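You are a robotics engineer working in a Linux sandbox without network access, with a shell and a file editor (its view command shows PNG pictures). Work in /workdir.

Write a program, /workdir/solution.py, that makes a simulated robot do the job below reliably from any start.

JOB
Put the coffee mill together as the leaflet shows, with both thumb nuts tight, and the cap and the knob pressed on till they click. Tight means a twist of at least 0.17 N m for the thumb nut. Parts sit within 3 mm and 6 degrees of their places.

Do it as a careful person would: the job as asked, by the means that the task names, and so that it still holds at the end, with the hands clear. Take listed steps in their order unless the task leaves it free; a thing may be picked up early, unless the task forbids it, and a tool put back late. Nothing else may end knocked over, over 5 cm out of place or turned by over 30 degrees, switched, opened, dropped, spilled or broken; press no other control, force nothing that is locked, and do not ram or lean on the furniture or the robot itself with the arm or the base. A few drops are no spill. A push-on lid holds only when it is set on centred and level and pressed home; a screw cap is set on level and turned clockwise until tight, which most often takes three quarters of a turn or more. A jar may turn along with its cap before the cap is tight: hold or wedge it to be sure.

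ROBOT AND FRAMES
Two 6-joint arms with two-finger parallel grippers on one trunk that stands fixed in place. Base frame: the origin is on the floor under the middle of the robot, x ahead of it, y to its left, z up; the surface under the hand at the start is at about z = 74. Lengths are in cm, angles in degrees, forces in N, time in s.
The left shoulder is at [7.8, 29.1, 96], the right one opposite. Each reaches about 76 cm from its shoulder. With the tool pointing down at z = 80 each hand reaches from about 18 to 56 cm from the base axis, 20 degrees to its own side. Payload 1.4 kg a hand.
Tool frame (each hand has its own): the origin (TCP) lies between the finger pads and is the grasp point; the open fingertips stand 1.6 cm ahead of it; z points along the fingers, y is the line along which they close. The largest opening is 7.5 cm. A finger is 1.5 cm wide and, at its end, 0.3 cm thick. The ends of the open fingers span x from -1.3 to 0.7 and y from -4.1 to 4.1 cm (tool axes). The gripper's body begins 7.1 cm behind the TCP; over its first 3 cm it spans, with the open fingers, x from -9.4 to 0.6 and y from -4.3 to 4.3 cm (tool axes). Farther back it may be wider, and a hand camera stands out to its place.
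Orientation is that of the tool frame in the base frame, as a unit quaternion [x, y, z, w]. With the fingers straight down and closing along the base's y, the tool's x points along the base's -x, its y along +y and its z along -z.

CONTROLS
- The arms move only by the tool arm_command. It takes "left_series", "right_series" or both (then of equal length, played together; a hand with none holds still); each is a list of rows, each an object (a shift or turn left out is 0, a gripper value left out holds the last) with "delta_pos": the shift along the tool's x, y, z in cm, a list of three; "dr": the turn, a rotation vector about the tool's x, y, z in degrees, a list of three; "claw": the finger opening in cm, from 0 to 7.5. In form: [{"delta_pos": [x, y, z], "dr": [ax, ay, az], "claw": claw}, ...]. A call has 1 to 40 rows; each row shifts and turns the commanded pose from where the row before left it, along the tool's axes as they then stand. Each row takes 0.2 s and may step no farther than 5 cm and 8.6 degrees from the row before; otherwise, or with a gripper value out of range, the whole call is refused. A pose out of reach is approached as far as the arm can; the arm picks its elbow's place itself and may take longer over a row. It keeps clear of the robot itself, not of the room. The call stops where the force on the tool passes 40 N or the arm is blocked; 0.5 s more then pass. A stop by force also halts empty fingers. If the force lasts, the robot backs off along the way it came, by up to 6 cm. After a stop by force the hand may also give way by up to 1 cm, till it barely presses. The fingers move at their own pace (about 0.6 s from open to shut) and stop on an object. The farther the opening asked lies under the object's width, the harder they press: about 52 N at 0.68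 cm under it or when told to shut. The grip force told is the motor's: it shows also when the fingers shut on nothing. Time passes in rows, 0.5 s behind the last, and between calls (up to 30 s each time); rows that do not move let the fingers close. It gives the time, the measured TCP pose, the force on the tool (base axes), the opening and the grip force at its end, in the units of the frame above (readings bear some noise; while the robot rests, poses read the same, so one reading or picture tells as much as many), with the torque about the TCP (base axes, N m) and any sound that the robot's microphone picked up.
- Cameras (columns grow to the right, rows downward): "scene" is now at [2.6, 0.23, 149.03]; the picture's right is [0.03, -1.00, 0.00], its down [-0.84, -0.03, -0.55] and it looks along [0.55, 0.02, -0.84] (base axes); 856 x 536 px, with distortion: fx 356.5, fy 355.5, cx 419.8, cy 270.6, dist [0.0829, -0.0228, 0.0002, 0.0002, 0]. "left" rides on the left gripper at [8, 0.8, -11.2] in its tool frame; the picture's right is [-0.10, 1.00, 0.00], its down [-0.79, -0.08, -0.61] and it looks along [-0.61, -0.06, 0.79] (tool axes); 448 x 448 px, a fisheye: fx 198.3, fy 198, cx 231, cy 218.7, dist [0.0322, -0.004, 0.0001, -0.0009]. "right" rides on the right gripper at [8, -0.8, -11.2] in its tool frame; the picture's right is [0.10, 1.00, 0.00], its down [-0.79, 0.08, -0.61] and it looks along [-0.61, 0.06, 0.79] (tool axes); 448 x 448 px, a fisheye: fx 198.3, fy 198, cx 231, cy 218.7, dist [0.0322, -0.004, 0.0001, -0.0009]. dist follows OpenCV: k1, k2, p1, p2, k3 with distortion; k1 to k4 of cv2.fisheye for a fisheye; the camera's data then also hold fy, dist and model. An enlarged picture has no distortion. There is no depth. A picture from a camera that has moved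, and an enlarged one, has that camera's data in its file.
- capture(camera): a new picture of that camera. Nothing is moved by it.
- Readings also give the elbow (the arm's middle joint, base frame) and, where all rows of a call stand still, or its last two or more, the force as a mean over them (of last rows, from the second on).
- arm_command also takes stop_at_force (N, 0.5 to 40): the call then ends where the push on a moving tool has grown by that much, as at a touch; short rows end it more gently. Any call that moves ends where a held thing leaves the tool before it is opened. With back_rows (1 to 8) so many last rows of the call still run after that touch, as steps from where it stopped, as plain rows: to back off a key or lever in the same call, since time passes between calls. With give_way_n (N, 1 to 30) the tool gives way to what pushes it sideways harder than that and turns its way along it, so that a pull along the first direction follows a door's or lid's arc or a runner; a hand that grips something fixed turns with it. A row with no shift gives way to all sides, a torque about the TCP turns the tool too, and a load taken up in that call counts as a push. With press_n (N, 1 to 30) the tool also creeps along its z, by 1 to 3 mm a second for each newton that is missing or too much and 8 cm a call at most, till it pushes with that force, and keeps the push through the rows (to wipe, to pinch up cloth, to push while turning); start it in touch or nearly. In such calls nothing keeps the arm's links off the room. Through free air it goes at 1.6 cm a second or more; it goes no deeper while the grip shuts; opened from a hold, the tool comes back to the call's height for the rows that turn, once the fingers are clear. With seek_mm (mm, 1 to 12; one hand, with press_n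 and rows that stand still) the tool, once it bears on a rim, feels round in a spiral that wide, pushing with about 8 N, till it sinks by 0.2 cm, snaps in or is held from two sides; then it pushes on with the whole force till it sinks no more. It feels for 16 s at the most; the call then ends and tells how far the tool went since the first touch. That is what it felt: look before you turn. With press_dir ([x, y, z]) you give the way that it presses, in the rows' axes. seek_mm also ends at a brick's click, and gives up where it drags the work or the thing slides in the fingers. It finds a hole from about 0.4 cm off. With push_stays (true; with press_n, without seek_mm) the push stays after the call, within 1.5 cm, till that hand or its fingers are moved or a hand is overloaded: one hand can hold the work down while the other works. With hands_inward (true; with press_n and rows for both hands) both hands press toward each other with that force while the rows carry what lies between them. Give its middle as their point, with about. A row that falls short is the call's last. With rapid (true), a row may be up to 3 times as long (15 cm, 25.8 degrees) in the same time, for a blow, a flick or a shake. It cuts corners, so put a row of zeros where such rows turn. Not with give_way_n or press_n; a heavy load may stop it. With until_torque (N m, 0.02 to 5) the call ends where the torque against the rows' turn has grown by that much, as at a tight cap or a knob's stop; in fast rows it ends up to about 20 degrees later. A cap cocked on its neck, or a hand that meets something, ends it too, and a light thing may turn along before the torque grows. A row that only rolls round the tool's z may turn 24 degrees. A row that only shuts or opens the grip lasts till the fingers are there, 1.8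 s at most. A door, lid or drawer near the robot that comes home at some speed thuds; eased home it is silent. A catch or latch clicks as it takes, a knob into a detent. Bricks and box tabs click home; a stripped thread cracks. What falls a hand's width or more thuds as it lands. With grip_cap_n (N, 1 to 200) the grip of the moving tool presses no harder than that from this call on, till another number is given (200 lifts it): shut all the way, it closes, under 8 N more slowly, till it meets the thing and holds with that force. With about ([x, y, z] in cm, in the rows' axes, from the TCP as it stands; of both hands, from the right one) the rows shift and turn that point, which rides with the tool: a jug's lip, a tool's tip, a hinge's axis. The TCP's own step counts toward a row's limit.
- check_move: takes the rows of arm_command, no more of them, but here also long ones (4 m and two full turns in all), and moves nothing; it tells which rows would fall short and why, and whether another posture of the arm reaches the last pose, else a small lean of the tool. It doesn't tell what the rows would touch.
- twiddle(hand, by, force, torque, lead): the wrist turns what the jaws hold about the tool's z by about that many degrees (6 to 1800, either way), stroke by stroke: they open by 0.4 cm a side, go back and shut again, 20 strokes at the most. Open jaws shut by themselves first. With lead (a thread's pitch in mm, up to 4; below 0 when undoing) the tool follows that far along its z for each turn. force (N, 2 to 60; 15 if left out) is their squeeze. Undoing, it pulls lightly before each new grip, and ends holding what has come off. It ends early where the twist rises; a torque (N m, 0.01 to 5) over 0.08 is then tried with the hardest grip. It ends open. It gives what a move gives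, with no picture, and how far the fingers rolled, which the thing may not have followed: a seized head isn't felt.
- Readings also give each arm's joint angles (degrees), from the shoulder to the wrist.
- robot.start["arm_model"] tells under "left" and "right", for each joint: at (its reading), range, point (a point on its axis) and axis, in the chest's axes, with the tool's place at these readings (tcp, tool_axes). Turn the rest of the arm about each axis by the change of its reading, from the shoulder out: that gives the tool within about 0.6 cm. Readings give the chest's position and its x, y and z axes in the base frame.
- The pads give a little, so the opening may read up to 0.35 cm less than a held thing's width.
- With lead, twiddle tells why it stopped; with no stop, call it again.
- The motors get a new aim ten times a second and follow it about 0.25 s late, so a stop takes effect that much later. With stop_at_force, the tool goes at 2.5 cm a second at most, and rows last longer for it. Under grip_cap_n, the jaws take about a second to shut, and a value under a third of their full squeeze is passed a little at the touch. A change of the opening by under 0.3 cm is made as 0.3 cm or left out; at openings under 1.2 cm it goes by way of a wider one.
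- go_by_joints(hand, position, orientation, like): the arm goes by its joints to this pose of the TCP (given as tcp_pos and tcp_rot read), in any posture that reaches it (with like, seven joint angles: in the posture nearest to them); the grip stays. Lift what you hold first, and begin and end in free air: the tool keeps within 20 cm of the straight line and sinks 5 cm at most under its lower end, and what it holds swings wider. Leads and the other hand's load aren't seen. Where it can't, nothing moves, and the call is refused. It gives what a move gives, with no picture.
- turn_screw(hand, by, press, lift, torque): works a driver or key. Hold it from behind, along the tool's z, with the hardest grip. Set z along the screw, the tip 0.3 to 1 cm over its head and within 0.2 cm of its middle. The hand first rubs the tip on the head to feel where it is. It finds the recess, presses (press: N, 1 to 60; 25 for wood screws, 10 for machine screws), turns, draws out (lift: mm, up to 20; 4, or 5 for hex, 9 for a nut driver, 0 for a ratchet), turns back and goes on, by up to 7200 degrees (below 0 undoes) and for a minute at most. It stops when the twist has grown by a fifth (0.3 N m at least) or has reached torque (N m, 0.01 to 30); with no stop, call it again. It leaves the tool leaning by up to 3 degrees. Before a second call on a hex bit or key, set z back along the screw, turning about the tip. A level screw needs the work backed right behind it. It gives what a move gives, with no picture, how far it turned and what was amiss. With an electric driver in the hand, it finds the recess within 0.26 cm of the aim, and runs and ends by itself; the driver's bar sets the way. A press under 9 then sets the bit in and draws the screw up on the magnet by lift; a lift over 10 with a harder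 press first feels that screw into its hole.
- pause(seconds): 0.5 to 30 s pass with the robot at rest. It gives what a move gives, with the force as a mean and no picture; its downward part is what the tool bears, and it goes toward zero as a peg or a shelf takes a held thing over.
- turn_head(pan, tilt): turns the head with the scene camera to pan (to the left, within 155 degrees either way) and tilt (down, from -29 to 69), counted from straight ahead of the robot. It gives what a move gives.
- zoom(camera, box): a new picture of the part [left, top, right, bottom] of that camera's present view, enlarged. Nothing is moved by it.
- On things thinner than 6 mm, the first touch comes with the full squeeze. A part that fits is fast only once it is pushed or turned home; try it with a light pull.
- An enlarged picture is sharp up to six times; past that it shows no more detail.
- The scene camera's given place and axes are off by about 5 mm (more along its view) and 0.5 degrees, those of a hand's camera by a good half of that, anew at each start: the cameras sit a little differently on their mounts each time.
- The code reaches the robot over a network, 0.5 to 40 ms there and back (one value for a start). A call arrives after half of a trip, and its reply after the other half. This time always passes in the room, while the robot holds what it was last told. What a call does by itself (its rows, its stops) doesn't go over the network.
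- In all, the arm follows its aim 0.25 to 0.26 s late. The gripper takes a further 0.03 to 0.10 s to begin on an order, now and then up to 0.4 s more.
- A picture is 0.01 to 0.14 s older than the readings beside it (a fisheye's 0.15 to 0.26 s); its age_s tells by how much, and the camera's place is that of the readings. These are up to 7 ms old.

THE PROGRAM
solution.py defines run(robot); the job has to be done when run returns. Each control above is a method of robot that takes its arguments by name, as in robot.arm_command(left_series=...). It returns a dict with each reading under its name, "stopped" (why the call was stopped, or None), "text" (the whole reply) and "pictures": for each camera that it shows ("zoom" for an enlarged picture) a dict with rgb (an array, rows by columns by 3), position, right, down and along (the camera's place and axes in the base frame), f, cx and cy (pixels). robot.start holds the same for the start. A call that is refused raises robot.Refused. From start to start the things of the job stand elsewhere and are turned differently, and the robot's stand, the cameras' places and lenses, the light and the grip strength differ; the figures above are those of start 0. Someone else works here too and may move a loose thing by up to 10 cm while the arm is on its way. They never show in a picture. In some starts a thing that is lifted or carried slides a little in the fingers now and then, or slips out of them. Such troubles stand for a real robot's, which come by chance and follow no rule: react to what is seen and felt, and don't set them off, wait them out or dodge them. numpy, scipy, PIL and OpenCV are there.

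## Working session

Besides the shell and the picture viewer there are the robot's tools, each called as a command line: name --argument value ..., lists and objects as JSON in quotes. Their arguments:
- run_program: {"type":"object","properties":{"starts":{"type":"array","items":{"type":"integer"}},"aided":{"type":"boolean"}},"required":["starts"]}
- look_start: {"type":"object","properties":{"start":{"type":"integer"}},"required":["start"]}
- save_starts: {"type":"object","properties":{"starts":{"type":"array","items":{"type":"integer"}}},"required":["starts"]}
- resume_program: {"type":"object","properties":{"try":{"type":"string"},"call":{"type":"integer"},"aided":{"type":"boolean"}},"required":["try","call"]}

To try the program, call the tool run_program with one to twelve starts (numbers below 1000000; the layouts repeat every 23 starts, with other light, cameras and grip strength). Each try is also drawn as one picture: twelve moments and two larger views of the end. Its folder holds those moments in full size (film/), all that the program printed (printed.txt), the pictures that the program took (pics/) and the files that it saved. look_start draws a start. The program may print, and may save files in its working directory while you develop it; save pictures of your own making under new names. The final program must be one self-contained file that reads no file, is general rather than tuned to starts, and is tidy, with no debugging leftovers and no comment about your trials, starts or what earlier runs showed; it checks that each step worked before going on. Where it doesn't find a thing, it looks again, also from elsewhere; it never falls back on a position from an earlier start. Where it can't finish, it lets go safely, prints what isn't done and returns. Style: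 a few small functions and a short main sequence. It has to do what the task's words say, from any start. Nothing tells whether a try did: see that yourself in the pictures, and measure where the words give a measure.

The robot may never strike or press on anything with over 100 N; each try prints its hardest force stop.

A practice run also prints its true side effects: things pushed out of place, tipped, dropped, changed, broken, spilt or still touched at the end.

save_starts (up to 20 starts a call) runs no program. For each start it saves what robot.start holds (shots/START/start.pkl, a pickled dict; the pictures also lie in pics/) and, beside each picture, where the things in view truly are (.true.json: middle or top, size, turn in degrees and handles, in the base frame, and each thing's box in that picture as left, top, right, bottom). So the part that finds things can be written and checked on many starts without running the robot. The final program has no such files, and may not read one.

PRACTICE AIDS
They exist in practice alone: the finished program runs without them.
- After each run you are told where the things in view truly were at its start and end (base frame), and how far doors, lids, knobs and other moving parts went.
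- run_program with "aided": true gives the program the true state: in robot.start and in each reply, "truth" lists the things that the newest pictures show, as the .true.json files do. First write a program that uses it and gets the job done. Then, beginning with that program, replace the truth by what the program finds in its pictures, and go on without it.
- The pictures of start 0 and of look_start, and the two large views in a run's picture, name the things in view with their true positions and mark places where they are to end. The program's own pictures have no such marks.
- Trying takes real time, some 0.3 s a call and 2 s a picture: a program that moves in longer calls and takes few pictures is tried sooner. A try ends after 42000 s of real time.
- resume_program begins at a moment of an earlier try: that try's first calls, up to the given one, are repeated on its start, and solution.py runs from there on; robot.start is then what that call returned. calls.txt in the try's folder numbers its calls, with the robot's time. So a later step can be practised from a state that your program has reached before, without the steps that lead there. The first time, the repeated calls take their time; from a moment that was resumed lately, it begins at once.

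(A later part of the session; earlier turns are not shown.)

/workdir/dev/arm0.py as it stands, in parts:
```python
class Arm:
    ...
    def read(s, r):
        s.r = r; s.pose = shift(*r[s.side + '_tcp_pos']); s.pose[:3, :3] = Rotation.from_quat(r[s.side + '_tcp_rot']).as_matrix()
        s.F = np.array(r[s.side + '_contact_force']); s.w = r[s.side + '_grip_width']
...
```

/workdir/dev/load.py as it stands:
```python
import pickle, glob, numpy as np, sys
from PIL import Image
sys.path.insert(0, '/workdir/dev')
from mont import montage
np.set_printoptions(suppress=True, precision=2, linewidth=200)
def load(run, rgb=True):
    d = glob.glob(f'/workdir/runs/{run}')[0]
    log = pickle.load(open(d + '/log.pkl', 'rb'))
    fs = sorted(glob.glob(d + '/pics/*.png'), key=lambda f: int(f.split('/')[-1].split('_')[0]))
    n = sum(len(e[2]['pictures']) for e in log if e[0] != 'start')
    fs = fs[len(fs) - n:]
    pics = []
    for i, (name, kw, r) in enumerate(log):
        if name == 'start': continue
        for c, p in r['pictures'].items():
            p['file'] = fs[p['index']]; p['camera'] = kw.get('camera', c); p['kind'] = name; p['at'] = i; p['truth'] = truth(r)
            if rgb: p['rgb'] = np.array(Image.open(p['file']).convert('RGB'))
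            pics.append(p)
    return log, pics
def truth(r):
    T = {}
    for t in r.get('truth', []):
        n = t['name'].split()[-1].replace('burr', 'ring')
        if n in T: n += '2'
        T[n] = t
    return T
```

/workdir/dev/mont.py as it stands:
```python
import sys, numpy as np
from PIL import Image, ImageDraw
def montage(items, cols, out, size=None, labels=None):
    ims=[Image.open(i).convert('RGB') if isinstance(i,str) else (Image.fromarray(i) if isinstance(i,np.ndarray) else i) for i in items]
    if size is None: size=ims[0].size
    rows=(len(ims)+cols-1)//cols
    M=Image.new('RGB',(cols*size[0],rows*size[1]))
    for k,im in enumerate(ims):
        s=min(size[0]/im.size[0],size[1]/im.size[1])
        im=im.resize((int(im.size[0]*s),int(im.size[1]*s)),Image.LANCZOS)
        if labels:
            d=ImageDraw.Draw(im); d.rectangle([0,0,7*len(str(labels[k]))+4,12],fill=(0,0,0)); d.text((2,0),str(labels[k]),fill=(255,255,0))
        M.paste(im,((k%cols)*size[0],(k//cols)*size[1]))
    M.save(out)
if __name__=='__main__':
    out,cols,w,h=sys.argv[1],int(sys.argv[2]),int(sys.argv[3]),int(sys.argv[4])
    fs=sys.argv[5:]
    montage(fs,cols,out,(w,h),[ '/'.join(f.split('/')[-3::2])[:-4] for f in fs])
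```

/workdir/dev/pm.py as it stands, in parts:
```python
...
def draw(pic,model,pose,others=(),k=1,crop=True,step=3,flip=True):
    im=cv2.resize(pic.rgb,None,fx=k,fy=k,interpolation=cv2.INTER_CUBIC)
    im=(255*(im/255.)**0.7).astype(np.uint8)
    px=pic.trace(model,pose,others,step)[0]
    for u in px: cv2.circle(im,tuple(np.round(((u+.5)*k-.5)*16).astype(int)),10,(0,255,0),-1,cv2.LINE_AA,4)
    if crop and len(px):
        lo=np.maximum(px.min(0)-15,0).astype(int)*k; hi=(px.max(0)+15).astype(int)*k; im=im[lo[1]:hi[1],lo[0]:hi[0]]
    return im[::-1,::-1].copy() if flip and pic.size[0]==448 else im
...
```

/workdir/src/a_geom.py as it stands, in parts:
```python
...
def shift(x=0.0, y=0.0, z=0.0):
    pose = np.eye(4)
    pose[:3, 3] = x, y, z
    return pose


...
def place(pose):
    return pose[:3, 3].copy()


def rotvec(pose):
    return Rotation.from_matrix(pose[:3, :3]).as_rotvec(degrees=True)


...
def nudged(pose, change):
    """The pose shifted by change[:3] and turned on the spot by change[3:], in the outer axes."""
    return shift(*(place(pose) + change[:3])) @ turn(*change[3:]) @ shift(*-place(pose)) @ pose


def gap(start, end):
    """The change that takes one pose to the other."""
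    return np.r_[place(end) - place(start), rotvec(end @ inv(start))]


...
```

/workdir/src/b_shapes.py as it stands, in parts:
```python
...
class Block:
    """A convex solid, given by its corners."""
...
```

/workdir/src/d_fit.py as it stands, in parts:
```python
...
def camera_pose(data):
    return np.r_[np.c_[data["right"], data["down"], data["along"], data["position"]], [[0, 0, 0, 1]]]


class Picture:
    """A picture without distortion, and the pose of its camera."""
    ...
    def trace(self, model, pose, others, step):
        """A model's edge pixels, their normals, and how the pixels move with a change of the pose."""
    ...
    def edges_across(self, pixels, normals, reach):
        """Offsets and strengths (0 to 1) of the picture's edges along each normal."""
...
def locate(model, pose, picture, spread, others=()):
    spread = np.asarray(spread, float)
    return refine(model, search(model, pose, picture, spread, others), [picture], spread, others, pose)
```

```bash
cd /workdir; cat dev/pm.py | head -60; python dev/mont.py tmp/m.png 4 448 448 runs/007_start0/pics/0{26,27,29,30}_zoom.png runs/007_start0/pics/0{08,12,16,19}_zoom.png; cat > tmp/a.py <<'E'
import sys; sys.path.insert(0,'dev')
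from load import *
log,pics=load('006_start0',rgb=False)
for p in pics:
    n=log[p['at']-1]
    if n[0]=='note' and n[1].get('part')=='fingers': print(p['file'],p['camera'],log[p['at']][1],p['f'],n[1].get('w'))
E
python tmp/a.py
```

```text
# parametric models for measuring
import sys; sys.path.insert(0,'/workdir/dev')
from load import *
for f in ('a_geom','b_shapes','c_parts','d_fit'): exec(open(f'/workdir/src/{f}.py').read())
def pm(a): return (-a,a)
def case(w=6.0,top=9.7,th=1.0,b=5.2,bw=6.0,bt=0.8,ow=2.7,ot=5.0,r1=2.27,r2=2.1,cz=0.15,s=4.6,sr=0.3,st=11.5,sc=0.1,sz=0.15,lw=2.3,l0=5.9,l1=7.7):
    stud=[(0,top),(sr,top),(sr,st-sz),(sr-sc,st),(0,st)]
    return (box(pm(w),pm(w),(top-th,top))+box(pm(bw),pm(bw),(0,bt))+box(pm(b),pm(b),(ot,top-th))+box((-b,-ow),pm(b),(bt,ot))+box((ow,b),pm(b),(bt,ot))
      +box(pm(ow),(b-0.6,b),(bt,ot))+turned([(r1,top),(0,top+.01)])+turned(stud,(2,),s,s)+turned(stud,(2,),-s,-s)+box(pm(lw),(-b-0.01,-b+0.3),(l0,l1)))
def shaft(rc=0.7,zc=1.0,z0=2.0,R=1.25,z1=2.7,r2=0.6,z2=4.6,r=0.4,z3=11.0,q=0.3,z4=12.4,rp=0.24):
    return (turned([(0,zc),(rc,zc),(rc,z0),(R,z0),(R,z1),(r2,z2),(r,z2),(r,z3),(0,z3)])+box(pm(q),pm(q),(z3,z4))+turned([(0,z4),(rp,z4),(rp,13.3),(rp-.08,13.4),(0,13.4)],(2,)))
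def holder(w=3.0,h=2.0): return box(pm(w),pm(w),(0,h))
def ring(R=2.05,r=1.65,h=2.8,z0=0.1): return turned([(r,0),(R-0.1,0),(R,z0),(R,h),(r,h),(1.2,1.4)],(0,1,5))
def hopper(R=3.3,r=3.05,h=4.6,z2=3.0,rn=2.15,z1=1.0,L=7.6,w=1.05,t=0.3,s=6.5,rh=0.36,hr=0.85,hi=0.45,hz=4.0,bw=0.25):
    m=(turned([(1.6,0),(rn,0),(rn,z1),(R,z2),(R,h),(r,h),(r,z2),(1.6,z1)],(0,2,3,6,7))+box((rn-.2,L),pm(w),(0,t))+box((-L,-rn+.2),pm(w),(0,t))
      +turned([(rh,t),(0,t+.01)],x=s)+turned([(rh,t),(0,t+.01)],x=-s)+turned([(hi,hz-1),(hr,hz-1),(hr,hz),(hi,hz)],(0,1)))
    return posed(m,turn(z=45))
def lid(R=3.4,z0=0.3,z1=0.7,rb=1.1,h=1.7,r=0.46): return turned([(r,0),(2.9,0),(2.9,z0),(R,z0),(R,z1),(rb,z1),(rb,h),(r,h)],(0,))
def spacer(R=0.9,r=0.47,h=1.0): return turned([(r,0),(R,0),(R,h),(r,h)],(0,))
def nut(R=1.17,r=0.31,h=1.4,z0=0.4,rc=0.7): return turned([(r,0),(rc,0),(rc,z0),(R,z0),(R,h),(r,h)],(0,))
def cap(R=0.8,z1=1.1,r2=0.65,z2=1.55,r3=0.3,h=1.8): return turned([(0,0),(R,0),(R,z1),(r2,z2),(r3,h),(0,h)],(3,4))
def knob(r0=0.7,r1=1.0,z1=1.2,R=1.4,z2=2.0,z3=2.8,r4=0.9,h=3.4): return turned([(0,0),(r0,0),(r1,z1),(R,z2),(R,z3),(r4,h),(0,h)],(2,3))
def crank(b=0.9,h=1.2,q=0.34,w=0.6,z0=0.2,z1=0.8,L=8.2,R=1.1,d0=0.0,d1=0.9,rp=0.25,top=2.1):
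    return (box(pm(b),pm(b),(0,h))+box(pm(q),pm(q),(h-.3,h+0.002))+box((b-.2,L-R+.3),pm(w),(z0,z1))+turned([(0,d0),(R,d0),(R,d1),(rp,d1),(rp,top-.1),(rp-.08,top),(0,top)],(4,),x=L))
def drawer(w=2.6,h=3.9,t=0.4,yb=6.1,yf=-3.9,pw=3.2,pt=0.6,ph=4.4,p0=0.0,kr=0.8,k0=-6.1,k1=-5.2,kz=2.2):
    return (box(pm(w),(yf-.2,yb),(0,h))+box(pm(w-t),(yf+t,yb-t),(h-.3,h+.002))+box(pm(pw),(yf-pt,yf),(p0,ph))+posed(tube(0,kr,-k1,-k0),shift(z=kz)@turn(x=90)))
def true_pose(n,t):
    T=shift(*t['centre'][:2],t['foot_top_z'][0])@turn(z=t['yaw'])
    return T@shift(-4.2) if n=='crank' else T
def draw(pic,model,pose,others=(),k=1,crop=True,step=3,flip=True):
    im=cv2.resize(pic.rgb,None,fx=k,fy=k,interpolation=cv2.INTER_CUBIC)
    im=(255*(im/255.)**0.7).astype(np.uint8)
    px=pic.trace(model,pose,others,step)[0]
    for u in px: cv2.circle(im,tuple(np.round(((u+.5)*k-.5)*16).astype(int)),10,(0,255,0),-1,cv2.LINE_AA,4)
    if crop and len(px):
        lo=np.maximum(px.min(0)-15,0).astype(int)*k; hi=(px.max(0)+15).astype(int)*k; im=im[lo[1]:hi[1],lo[0]:hi[0]]
    return im[::-1,::-1].copy() if flip and pic.size[0]==448 else im
def views(part):
    out=[]
    for s in (0,23,46):
        log,pics=load(f'006_start{s}',False)
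        for p in pics:
            kw=log[p['at']-1][1]
            if kw.get('part')==part and 'truth' in kw: out.append((p,kw['truth'],s))
    for s in range(1,13):
        log,pics=load(f'005_start{s}',False)
        T=dict(truth(log[0][2])); 
        for e in log[1:]: T.update(truth(e[2]))
        for t in [t for n,t in truth(log[pics[0]['at']][2]).items() if n.strip('2')==part]:
            best=min(pics[7:],key=lambda p: norm(np.array([p['cx'],p['cy']])+p['f']*(lambda l:l[:2]/l[2])(carry(inv(camera_pose(p)),t['centre']))-[428,268]))
            out.append((best,t,s))
    for p,t,s in out: p['rgb']=np.array(Image.open(p['file']).convert('RGB'))
    return out
/workdir/runs/006_start0/pics/011_zoom.png left {'camera': 'left', 'box': [np.float64(186.56214393002605), np.float64(169.97923022210696), np.float64(272.3198782001863), np.float64(255.73696449226722)]} 1002.7 0.0
/workdir/runs/006_start0/pics/013_zoom.png left {'camera': 'left', 'box': [np.float64(178.24246260330932), np.float64(161.65954889539023), np.float64(280.63955952690304), np.float64(264.05664581898395)]} 827.7 1.99
/workdir/runs/006_start0/pics/016_zoom.png left {'camera': 'left', 'box': [np.float64(156.1685721207359), np.float64(139.58565841281683), np.float64(302.71345000947656), np.float64(286.13053630155747)]} 551.4 7.5
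/workdir/runs/006_start0/pics/103_zoom.png right {'camera': 'right', 'box': [np.float64(188.42608018346843), np.float64(170.67771202718706), np.float64(273.99286486902713), np.float64(256.24449671274573)]} 1004.2 0.0
/workdir/runs/006_start0/pics/105_zoom.png right {'camera': 'right', 'box': [np.float64(180.12944677543354), np.float64(162.38107861915216), np.float64(282.28949827706197), np.float64(264.5411301207806)]} 830.7 1.99
/workdir/runs/006_start0/pics/108_zoom.png right {'camera': 'right', 'box': [np.float64(158.12182587450334), np.float64(140.37345771822197), np.float64(304.29711917799216), np.float64(286.5487510217108)]} 553.1 7.5
```

View /workdir/tmp/m.png

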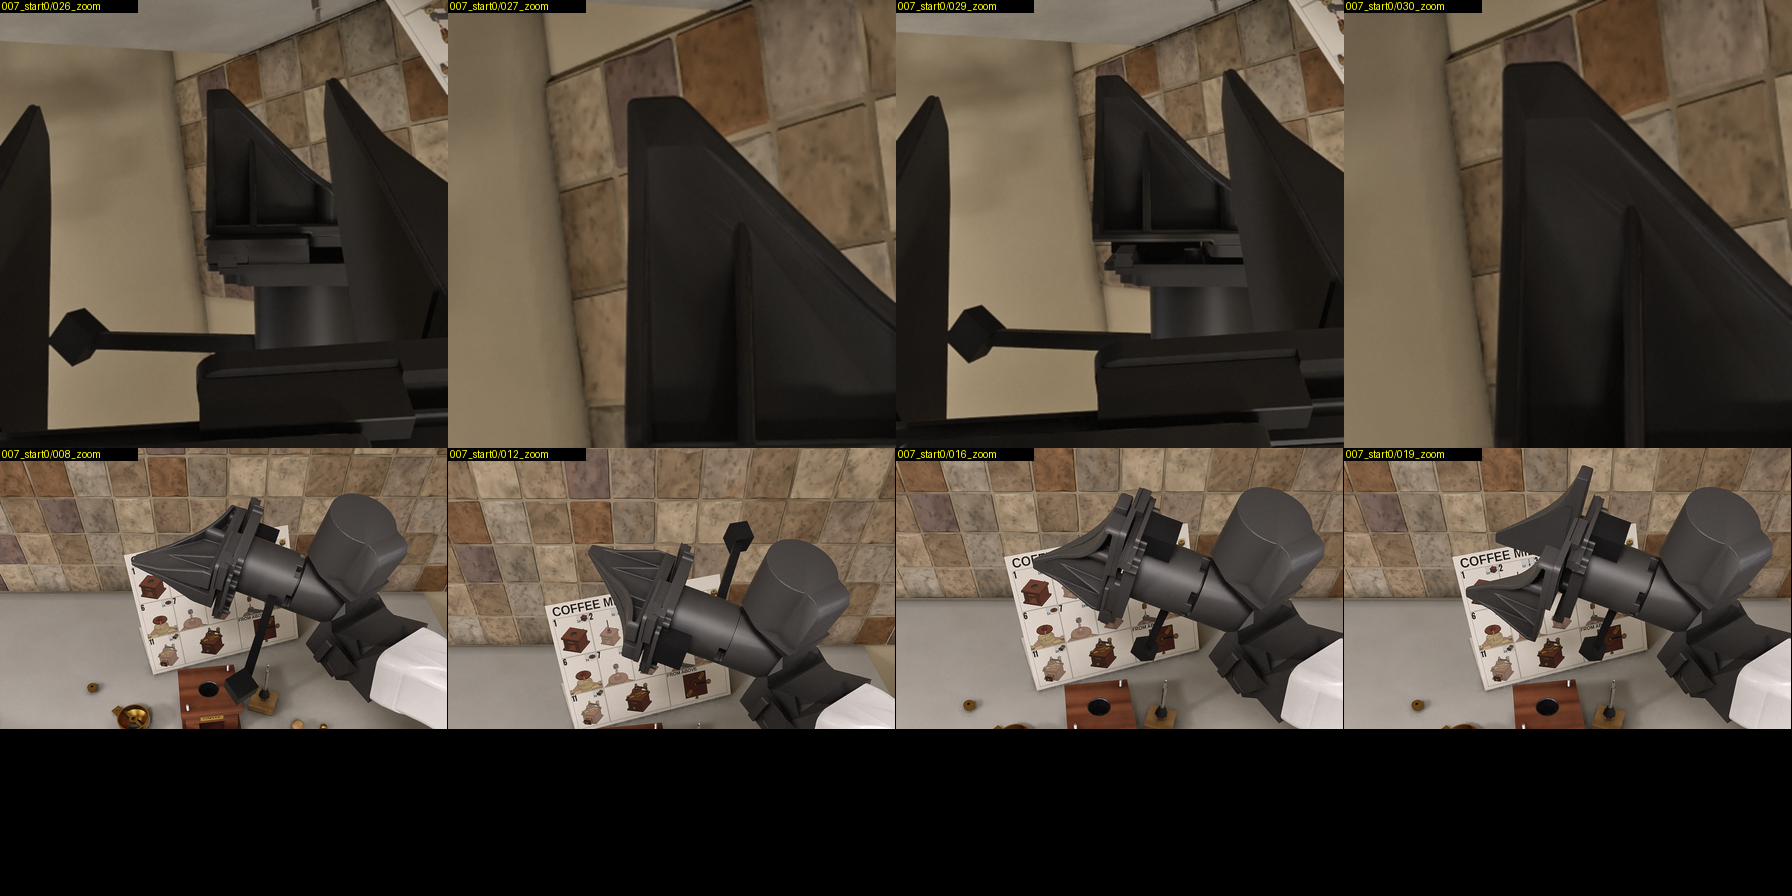

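View /workdir/start0/pics/000_scene.png

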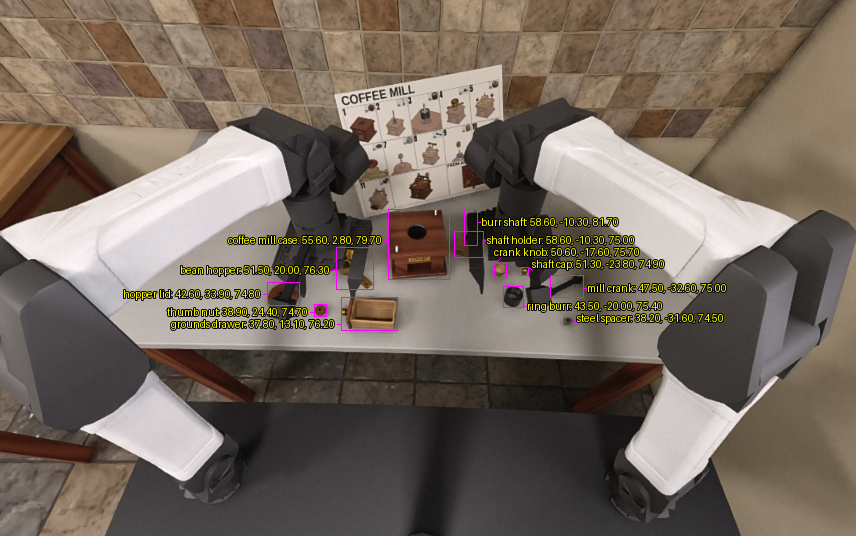

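```bash
cd /workdir; cat > tmp/a.py <<'E'
import sys; sys.path.insert(0,'dev')
from load import *
ims=[];lab=[]
for s in (0,23):
  log,pics=load(f'006_start{s}',rgb=False)
  for p in pics:
    n=log[p['at']-1]
    if n[0]=='note' and n[1].get('part')=='fingers':
        im=np.array(Image.open(p['file']).convert('RGB')); ims.append((255*(im/255.)**.55).astype(np.uint8)); lab.append(f"{s} {p['camera']} {n[1]['w']}")
montage(ims[:9],3,'tmp/m.png',(448,448),lab)
E
python tmp/a.py
```

```text
(no output)
```

View /workdir/tmp/m.png

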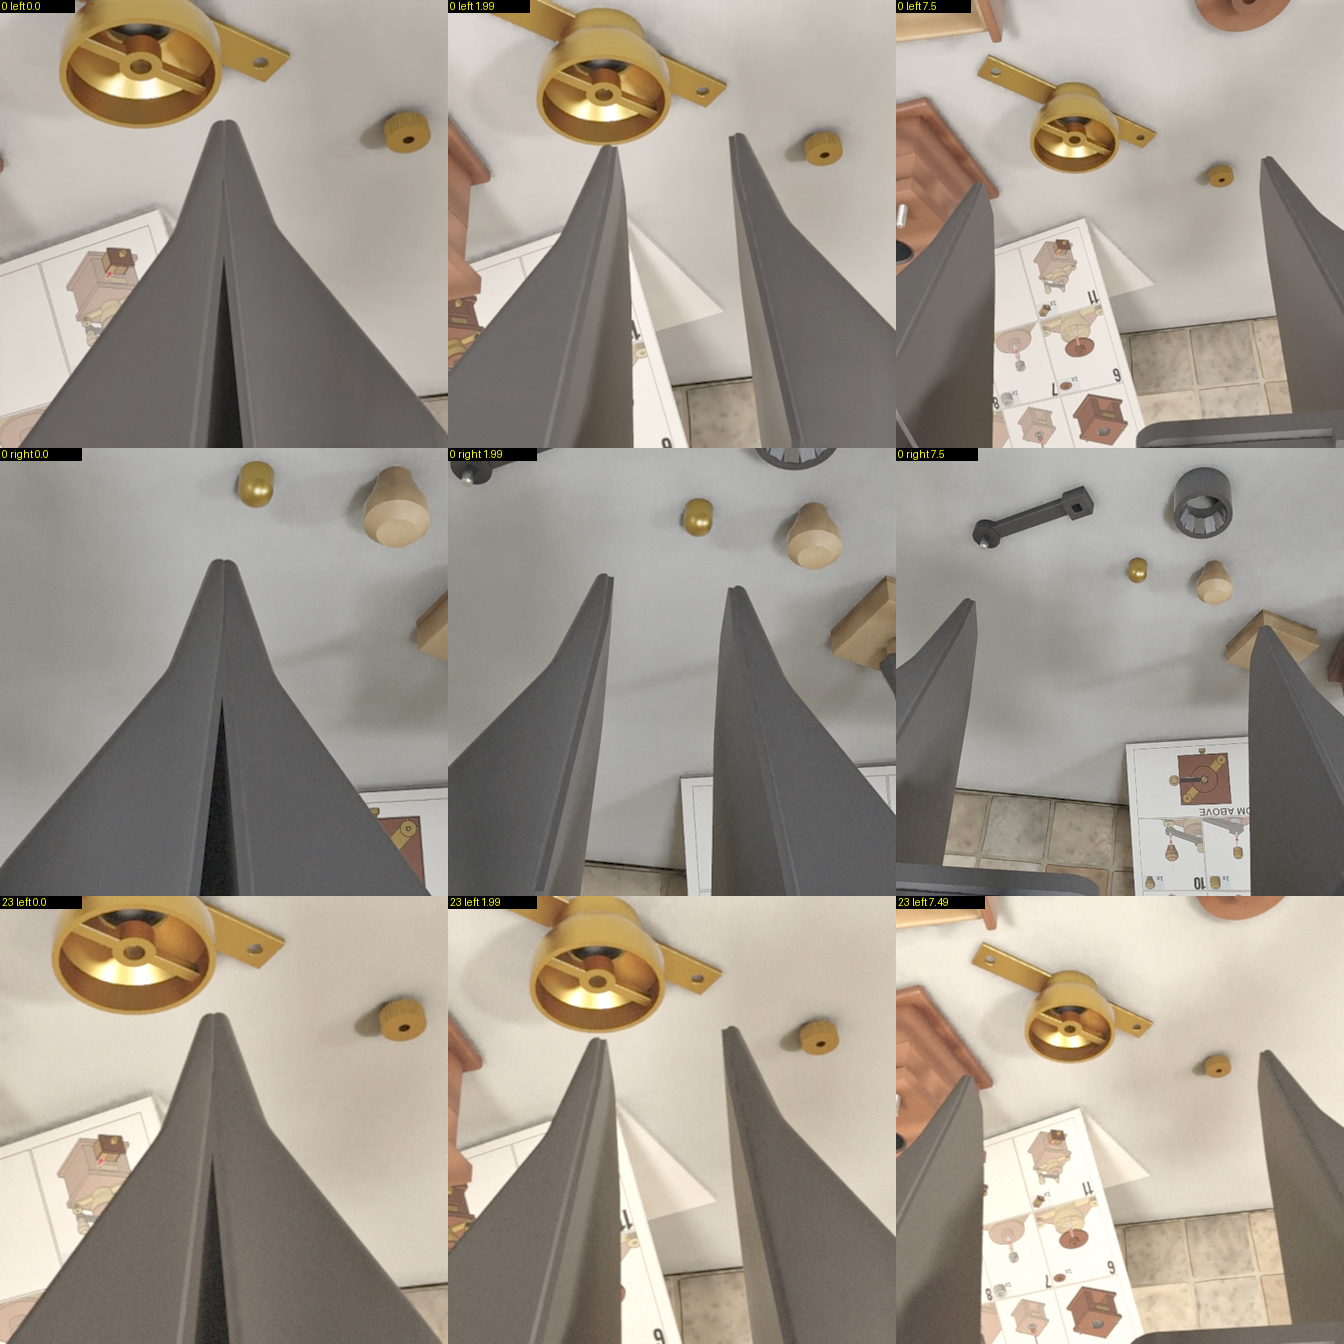

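```bash
cd /workdir; cat dev/bundle.py; cat > dev/fing.py <<'E'
from pm import *
from scipy.optimize import least_squares
def fingers(w,x0=0.55,x1=0.6,x2=0.6,t0=0.25,z1=-0.9,t1=0.7,t2=2.4,g1=0.0,g2=0.2,m0=-0.5,m1=-2.5,m2=-7.5,zt=1.6):
    secs=[(zt,m0,x0,0,t0),(z1,m1,x1,g1,t1),(-6,m2,x2,g2,t2)]
    out=[]
    for s in (1,-1):
        P=[[(x,s*(w/2+y),z) for x in (a,b) for y in (g,t)] for z,a,b,g,t in secs]
        out+=[(Block(P[0]+P[1]),np.eye(4)),(Block(P[1]+P[2]),np.eye(4))]
    return out
def tp(r,side):
    T=shift(*r[side+'_tcp_pos']); T[:3,:3]=Rotation.from_quat(r[side+'_tcp_rot']).as_matrix(); return T
sets={}
for s in (0,23,46):
    log,pics=load(f'006_start{s}',rgb=False)
    for p in pics:
        n=log[p['at']-1]
        if n[0]=='note' and n[1].get('part')=='fingers':
            p['rgb']=np.array(Image.open(p['file']).convert('RGB'))
            r=[e[2] for e in log[:p['at']] if e[0]=='arm_command'][-1]
            M=inv(tp(r,p['camera']))@camera_pose(p)
            sets.setdefault((s,p['camera']),[]).append((Picture(p,M),n[1]['w']))
if __name__=='__main__':
    ims=[]
    for k,v in list(sets.items())[:3]:
        print(k,place(v[0][0].pose),rotvec(v[0][0].pose))
        for pic,w in v:
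            f=locate(fingers(w),np.eye(4),pic,[.3,.3,.3,.3,.3,.3]); print(w,gap(np.eye(4),f.pose),f.share)
            ims.append(draw(pic,fingers(w),f.pose,crop=False,flip=False))
    montage(ims,3,'/workdir/tmp/m.png')
E
cd dev; OMP_NUM_THREADS=1 python fing.py
```

```text
from pm import *
import inspect, json, os
from scipy.optimize import least_squares
PAR=json.load(open('par.json')) if os.path.exists('par.json') else {}
def params(n):
    d={k:v.default for k,v in inspect.signature(globals()[n]).parameters.items()}
    d.update({k:v for k,v in PAR.get(n,{}).items() if k in d}); return d
def calib():
    obs={}
    for n in ('ring','lid','spacer','nut','cap','knob','hopper'):
        m=globals()[n](**params(n))
        for p,t,s in views(n):
            if p['camera']!='scene': continue
            pic=Picture(p); T=true_pose(n,t); f=locate(m,T,pic,[.8,.8,.4,.5,.5,1])
            mid=[0,0,t['size'][2]*.6]
            if f.share>0.5: obs.setdefault(s,[]).append((carry(T,mid),carry(inv(pic.pose)@f.pose,mid),pic.pose))
    C={}
    for s,o in obs.items():
        def res(x):
            return np.concatenate([(lambda a:(a[:2]/a[2]-l[:2]/l[2])*85)(carry(inv(nudged(c,x)),P)) for P,l,c in o])
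        r=least_squares(res,np.zeros(6),loss='soft_l1',f_scale=0.05); C[s]=r.x; print(s,len(o),r.x,np.abs(r.fun).max().round(3))
    pickle.dump(C,open('cam.pkl','wb'))
def bundle(n,rounds=3):
    C=pickle.load(open('cam.pkl','rb')); fn=globals()[n]; d=params(n); K=list(d); x=np.array([d[k] for k in K]); x0=x.copy()
    V=[]
    for p,t,s in views(n):
        if p['camera']=='scene':
            if s not in C: continue
            V.append([Picture(p,nudged(camera_pose(p),C[s])),true_pose(n,t),np.array([.15,.15,.03,.05,.05,.7]) if n!='shaft' else np.array([.2,.2,.03,2,2,1]),None])
        else: V.append([Picture(p),true_pose(n,t),np.array([1,1,1,3,3,3.]),None])
    if n=='case': V=V[:-12:4]+V[-12:]
    mk=lambda x: fn(**dict(zip(K,x)))
    for rd in range(rounds):
        m=mk(x)
        for v in V: v[3]=locate(m,v[1],v[0],v[2]).pose
        for blur in (4,3,2.5,2,1.5,1.2,1,.8,.8):
            m=mk(x); ms=[mk(x+1e-5*e) for e in np.eye(len(x))]; N=len(x)
            H=np.zeros((N+6*len(V),)*2); g=np.zeros(len(H)); H[:N,:N]=np.eye(N)/.1**2; sh=[]
            for i,(pic,T0,sp,T) in enumerate(V):
                oth=posed(holder(),shift(z=-1)@T0) if n=='shaft' else ()
                px,nr,fl=pic.trace(m,T,oth,4); off,st=pic.edges_across(px,nr,8)
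                cols=[]
                for mm in ms:
                    q=pic.trace(mm,T,oth,4)[0]
                    c=((q-px)*nr).sum(1)/1e-5 if q.shape==px.shape else np.zeros(len(px))
                    if q.shape!=px.shape or np.abs(c).max()>3000:
                        from scipy.spatial import cKDTree
                        dd,j=cKDTree(q).query(px); c=np.where(dd<0.03,((q[j]-px)*nr).sum(1)/1e-5,0)
                    cols.append(c)
                J=np.c_[np.array(cols).T,np.einsum('nk,nkj->nj',nr,fl)]
                w=st*np.exp(-.5*(off/blur)**2); sh.append((2*st*np.exp(-.5*off**2)).max(1).clip(0,1).mean()); w/=w.sum(1,keepdims=True)+.25
                ix=np.r_[:N,N+6*i:N+6*i+6]
                H[np.ix_(ix,ix)]+=.3*J.T*w.sum(1)@J; g[ix]+=.3*J.T@(w*off).sum(1)
                H[ix[N:],ix[N:]]+=sp**-2.; g[ix[N:]]+=gap(T,T0)/sp**2
            dx=np.linalg.solve(H,g); x=x+dx[:N]
            for i,v in enumerate(V): v[3]=nudged(v[3],dx[N+6*i:N+6*i+6])
    print(n,' '.join(f'{k}={v:.3f}' for k,v in zip(K,x)),'share',np.round(np.percentile(sh,[0,25,50,100]),2),flush=True)
    P=json.load(open('par.json')) if os.path.exists('par.json') else {}
    P[n]=dict(zip(K,x.round(4).tolist())); json.dump(P,open('par.json','w'))
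if __name__=='__main__':
    for n in sys.argv[1:]:
        if n=='calib': PAR.update(json.load(open('par.json')) if os.path.exists('par.json') else {}); calib()
        else: bundle(n,2)
(0, 'left') [  8.06   0.9  -11.09] [-28.69 -31.4   91.64]
0.0 [-0.29  0.06  0.31 -0.06 -0.09  0.06] 0.5297400335021615
1.99 [ 0.16  0.08  0.09 -0.76 -0.72 -0.7 ] 0.5800819303308761
7.5 [ 0.08  0.09  0.29  0.16 -1.31 -0.14] 0.5159563705376384
(0, 'right') [  8.1   -0.8  -11.14] [-30.62 -27.75  80.97]
0.0 [-0.09 -0.05  0.21 -0.34  0.11  0.08] 0.5151414578539851
1.99 [ 0.36 -0.1  -0.1  -0.67  0.1  -0.  ] 0.49488709023713495
7.5 [ 0.32 -0.06 -0.01  0.32 -0.53  0.36] 0.5081682448054807
(23, 'left') [  8.18   0.74 -11.13] [-28.53 -31.44  91.88]
0.0 [-0.14 -0.1   0.15 -0.22  0.02 -0.05] 0.5237857183162972
1.99 [ 0.43 -0.06 -0.34 -1.05 -0.55 -0.64] 0.5439659092461449
7.49 [ 0.34 -0.05 -0.15  0.04 -1.22  0.04] 0.5108139888996687
```

View /workdir/tmp/m.png

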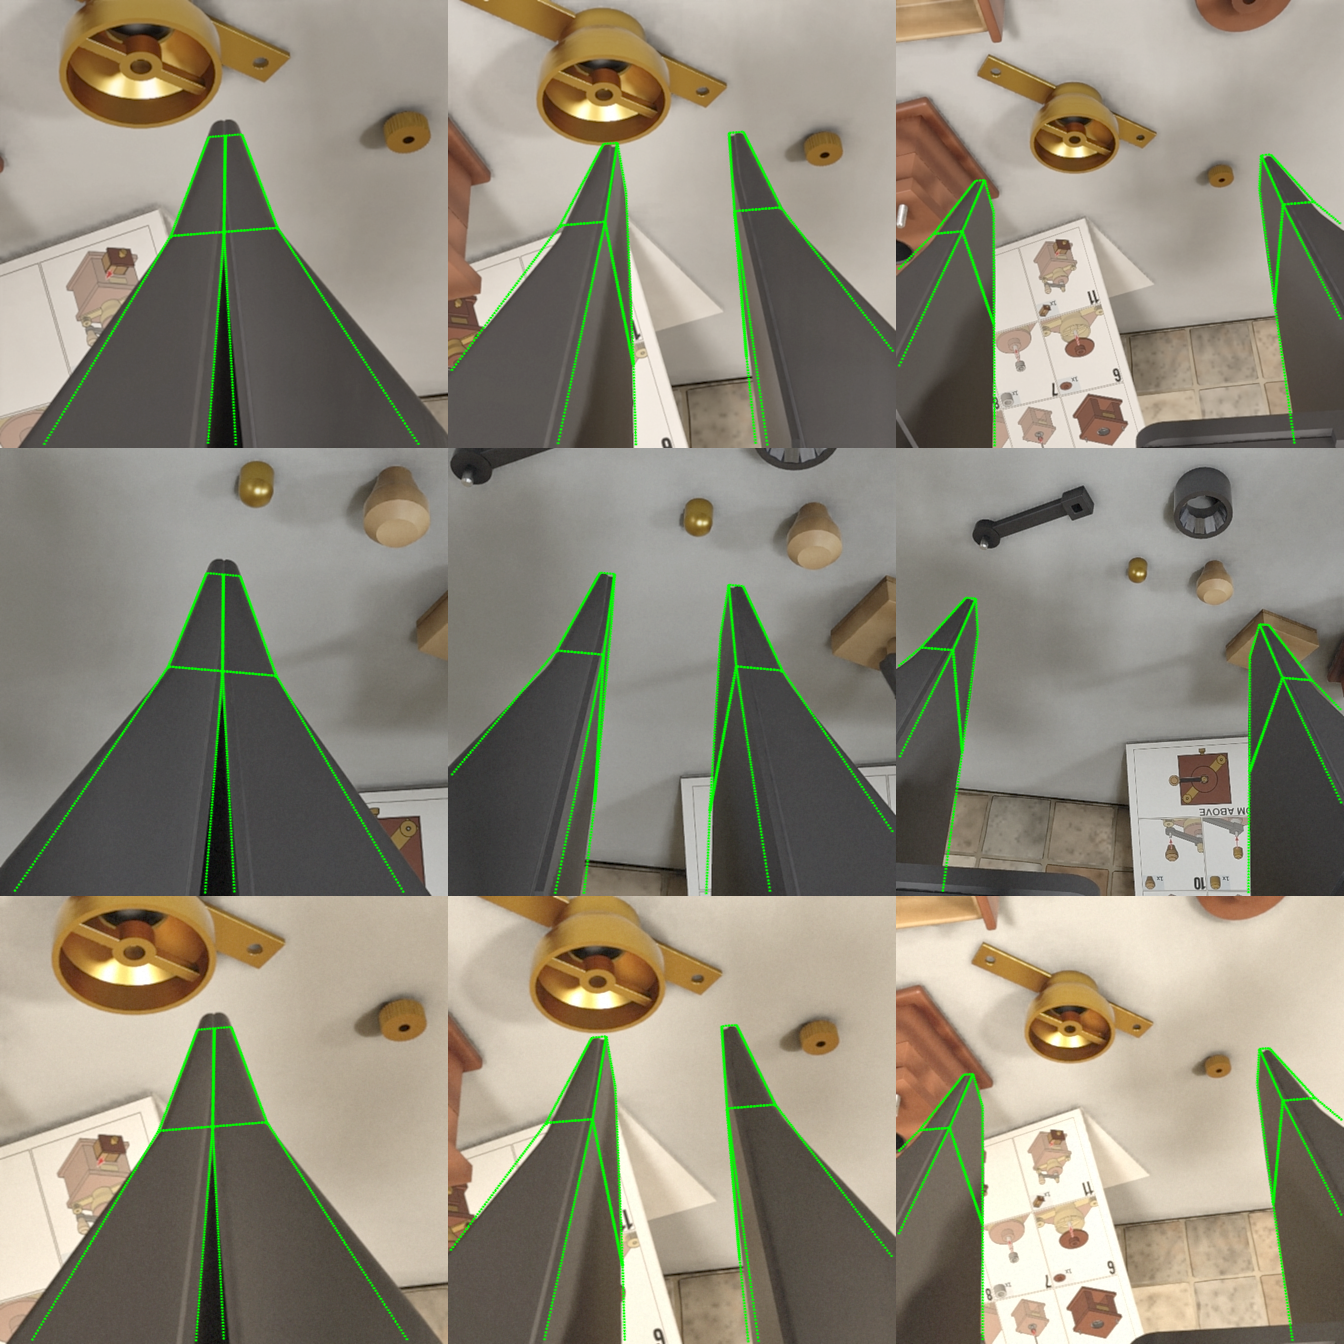

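```bash
cd /workdir/dev; cat > fing2.py <<'E'
from fing import *
import inspect
from scipy.spatial import cKDTree
d={k:v.default for k,v in inspect.signature(fingers).parameters.items() if k not in('w','zt')}
d.update(t2=2.6,t0=.2,g2=.25)
K=list(d); x=np.array([d[k] for k in K]); x0=x.copy(); N=len(x)
V=[[v,np.eye(4)] for v in sets.values()]; sp=np.array([.2,.2,.2,.25,.25,.25])
mk=lambda x,w: fingers(w,**dict(zip(K,x)))
for v in V: v[1]=locate(mk(x,v[0][2][1]),np.eye(4),v[0][2][0],sp).pose
for blur in (6,6,5,5,4,4,3,3,2.5,2,1.5,1.2,1,1,1,1,1):
    H=np.zeros((N+6*len(V),)*2); g=np.zeros(len(H)); H[:N,:N]=np.eye(N)/.1**2; g[:N]=(x0-x)/.1**2; sh=[]
    for i,(v,T) in enumerate(V):
        ix=np.r_[:N,N+6*i:N+6*i+6]
        for pic,w in v:
            px,nr,fl=pic.trace(mk(x,w),T,(),4); off,st=pic.edges_across(px,nr,14); cols=[]
            for e in np.eye(N):
                q=pic.trace(mk(x+1e-5*e,w),T,(),4)[0]; dd,j=cKDTree(q).query(px); cols.append(np.where(dd<0.03,((q[j]-px)*nr).sum(1)/1e-5,0))
            J=np.c_[np.array(cols).T,np.einsum('nk,nkj->nj',nr,fl)]
            st=st**6
            wt=st*np.exp(-.5*(off/blur)**2); sh.append((2*st*np.exp(-.5*off**2)).max(1).clip(0,1).mean()); wt/=wt.sum(1,keepdims=True)+.25
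            H[np.ix_(ix,ix)]+=.02*J.T*wt.sum(1)@J; g[ix]+=.02*J.T@(wt*off).sum(1)
        H[ix[N:],ix[N:]]+=sp**-2.; g[ix[N:]]+=gap(T,np.eye(4))/sp**2
    dx=np.linalg.solve(H,g); x=x+dx[:N]
    for i,v in enumerate(V): v[1]=nudged(v[1],dx[N+6*i:N+6*i+6])
print(' '.join(f'{k}={v:.3f}' for k,v in zip(K,x)),np.round(sh,2))
ims=[]
for k,(v,T) in zip(sets,V):
    print(k,gap(np.eye(4),T),'true mount',place(inv(T)@v[0][0].pose),rotvec(inv(T)@v[0][0].pose),'given',place(v[0][0].pose),rotvec(v[0][0].pose))
    for pic,w in v: ims.append(draw(pic,mk(x,w),T,crop=False,flip=False,step=6))
montage(ims[:6],3,'/workdir/tmp/m.png')
E
OMP_NUM_THREADS=1 python fing2.py
```

```text
x0=0.502 x1=0.641 x2=0.542 t0=0.292 z1=-0.578 t1=0.488 t2=2.565 g1=0.007 g2=0.391 m0=-0.525 m1=-2.318 m2=-7.460 [0.49 0.53 0.54 0.25 0.46 0.49 0.25 0.52 0.43 0.47 0.51 0.38 0.22 0.49 0.46 0.21 0.48 0.41]
(0, 'left') [ 0.07  0.1   0.26  0.17 -0.02  0.05] true mount [  7.99   0.76 -11.36] [-28.81 -31.24  91.66] given [  8.06   0.9  -11.09] [-28.69 -31.4   91.64]
(0, 'right') [ 0.32 -0.1   0.04 -0.22  0.01 -0.01] true mount [  7.79  -0.66 -11.18] [-30.46 -27.91  80.91] given [  8.1   -0.8  -11.14] [-30.62 -27.75  80.97]
(23, 'left') [ 0.31 -0.05 -0.1   0.03 -0.02  0.06] true mount [  7.86   0.78 -11.04] [-28.55 -31.38  91.84] given [  8.18   0.74 -11.13] [-28.53 -31.44  91.88]
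(23, 'right') [-0.5  -0.2   0.62  0.07  0.02  0.07] true mount [  8.43  -0.73 -11.55] [-30.77 -27.76  81.18] given [  7.93  -0.91 -10.94] [-30.69 -27.81  81.23]
(46, 'left') [ 0.12 -0.39 -0.11  0.2   0.01  0.07] true mount [  7.8    1.08 -10.97] [-28.65 -31.21  91.8 ] given [  7.92   0.74 -11.08] [-28.47 -31.38  91.8 ]
(46, 'right') [ 0.2   0.05 -0.36  0.03 -0.01  0.06] true mount [  7.75  -0.79 -10.74] [-30.52 -27.64  80.95] given [  7.95  -0.73 -11.11] [-30.49 -27.69  81.  ]
```

View /workdir/tmp/m.png

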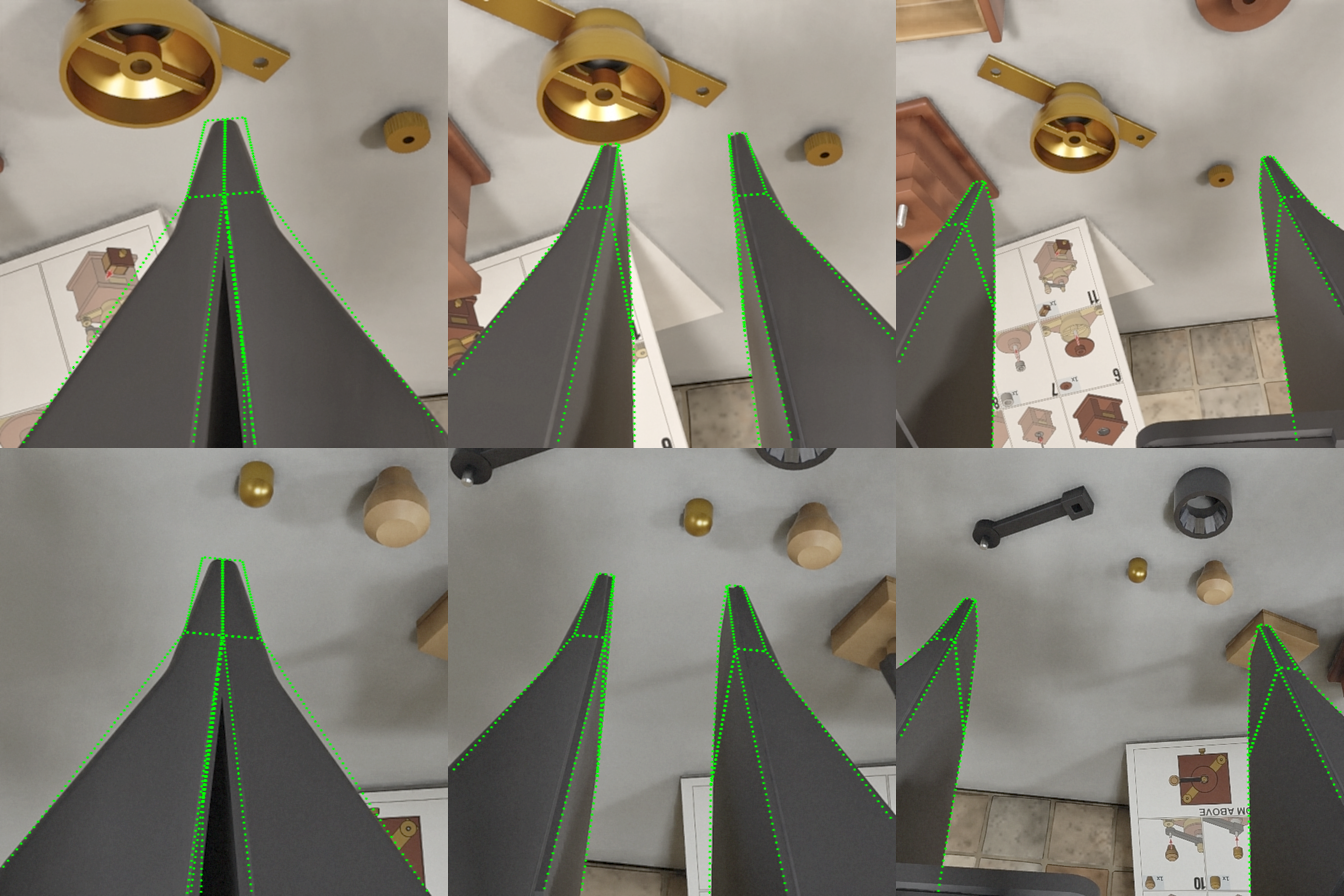

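```bash
cd /workdir/dev; python - <<'E'
s=open('fing.py').read()
s=s.replace("m2=-7.5,zt=1.6):","m2=-7.5,shut=-0.15,g0=0.0,zt=1.6):\n    w=w or shut").replace("(zt,m0,x0,0,t0)","(zt,m0,x0,g0,t0)")
open('fing.py','w').write(s)
s=open('fing2.py').read()
s=s.replace("d.update(t2=2.6,t0=.2,g2=.25)","d.update(t2=2.6,t0=.27,g2=.35,z1=-1.0,t1=.72,x0=.6)")
open('fing2.py','w').write(s)
E
OMP_NUM_THREADS=1 python fing2.py
```

```text
x0=0.626 x1=0.624 x2=0.696 t0=0.291 z1=-1.014 t1=0.739 t2=2.744 g1=0.048 g2=0.401 m0=-0.557 m1=-2.636 m2=-7.496 shut=-0.225 g0=-0.004 [0.61 0.61 0.53 0.6  0.59 0.51 0.58 0.57 0.44 0.58 0.6  0.54 0.55 0.57 0.42 0.6  0.56 0.43]
(0, 'left') [-0.04  0.09  0.2   0.24 -0.05 -0.03] true mount [  8.09   0.76 -11.31] [-28.82 -31.18  91.76] given [  8.06   0.9  -11.09] [-28.69 -31.4   91.64]
(0, 'right') [ 0.21 -0.09 -0.03 -0.31  0.08 -0.03] true mount [  7.9   -0.65 -11.1 ] [-30.43 -28.03  80.89] given [  8.1   -0.8  -11.14] [-30.62 -27.75  80.97]
(23, 'left') [ 0.2  -0.06 -0.14 -0.05  0.02  0.11] true mount [  7.98   0.79 -10.98] [-28.53 -31.45  91.75] given [  8.18   0.74 -11.13] [-28.53 -31.44  91.88]
(23, 'right') [-0.64 -0.19  0.65  0.03 -0.06  0.03] true mount [  8.56  -0.73 -11.6 ] [-30.67 -27.74  81.23] given [  7.93  -0.91 -10.94] [-30.69 -27.81  81.23]
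(46, 'left') [ 0.01 -0.4  -0.15  0.28  0.05 -0.01] true mount [  7.92   1.09 -10.93] [-28.73 -31.21  91.9 ] given [  7.92   0.74 -11.08] [-28.47 -31.38  91.8 ]
(46, 'right') [ 0.09  0.05 -0.41  0.12  0.    0.02] true mount [  7.87  -0.8  -10.69] [-30.58 -27.61  81.02] given [  7.95  -0.73 -11.11] [-30.49 -27.69  81.  ]
```

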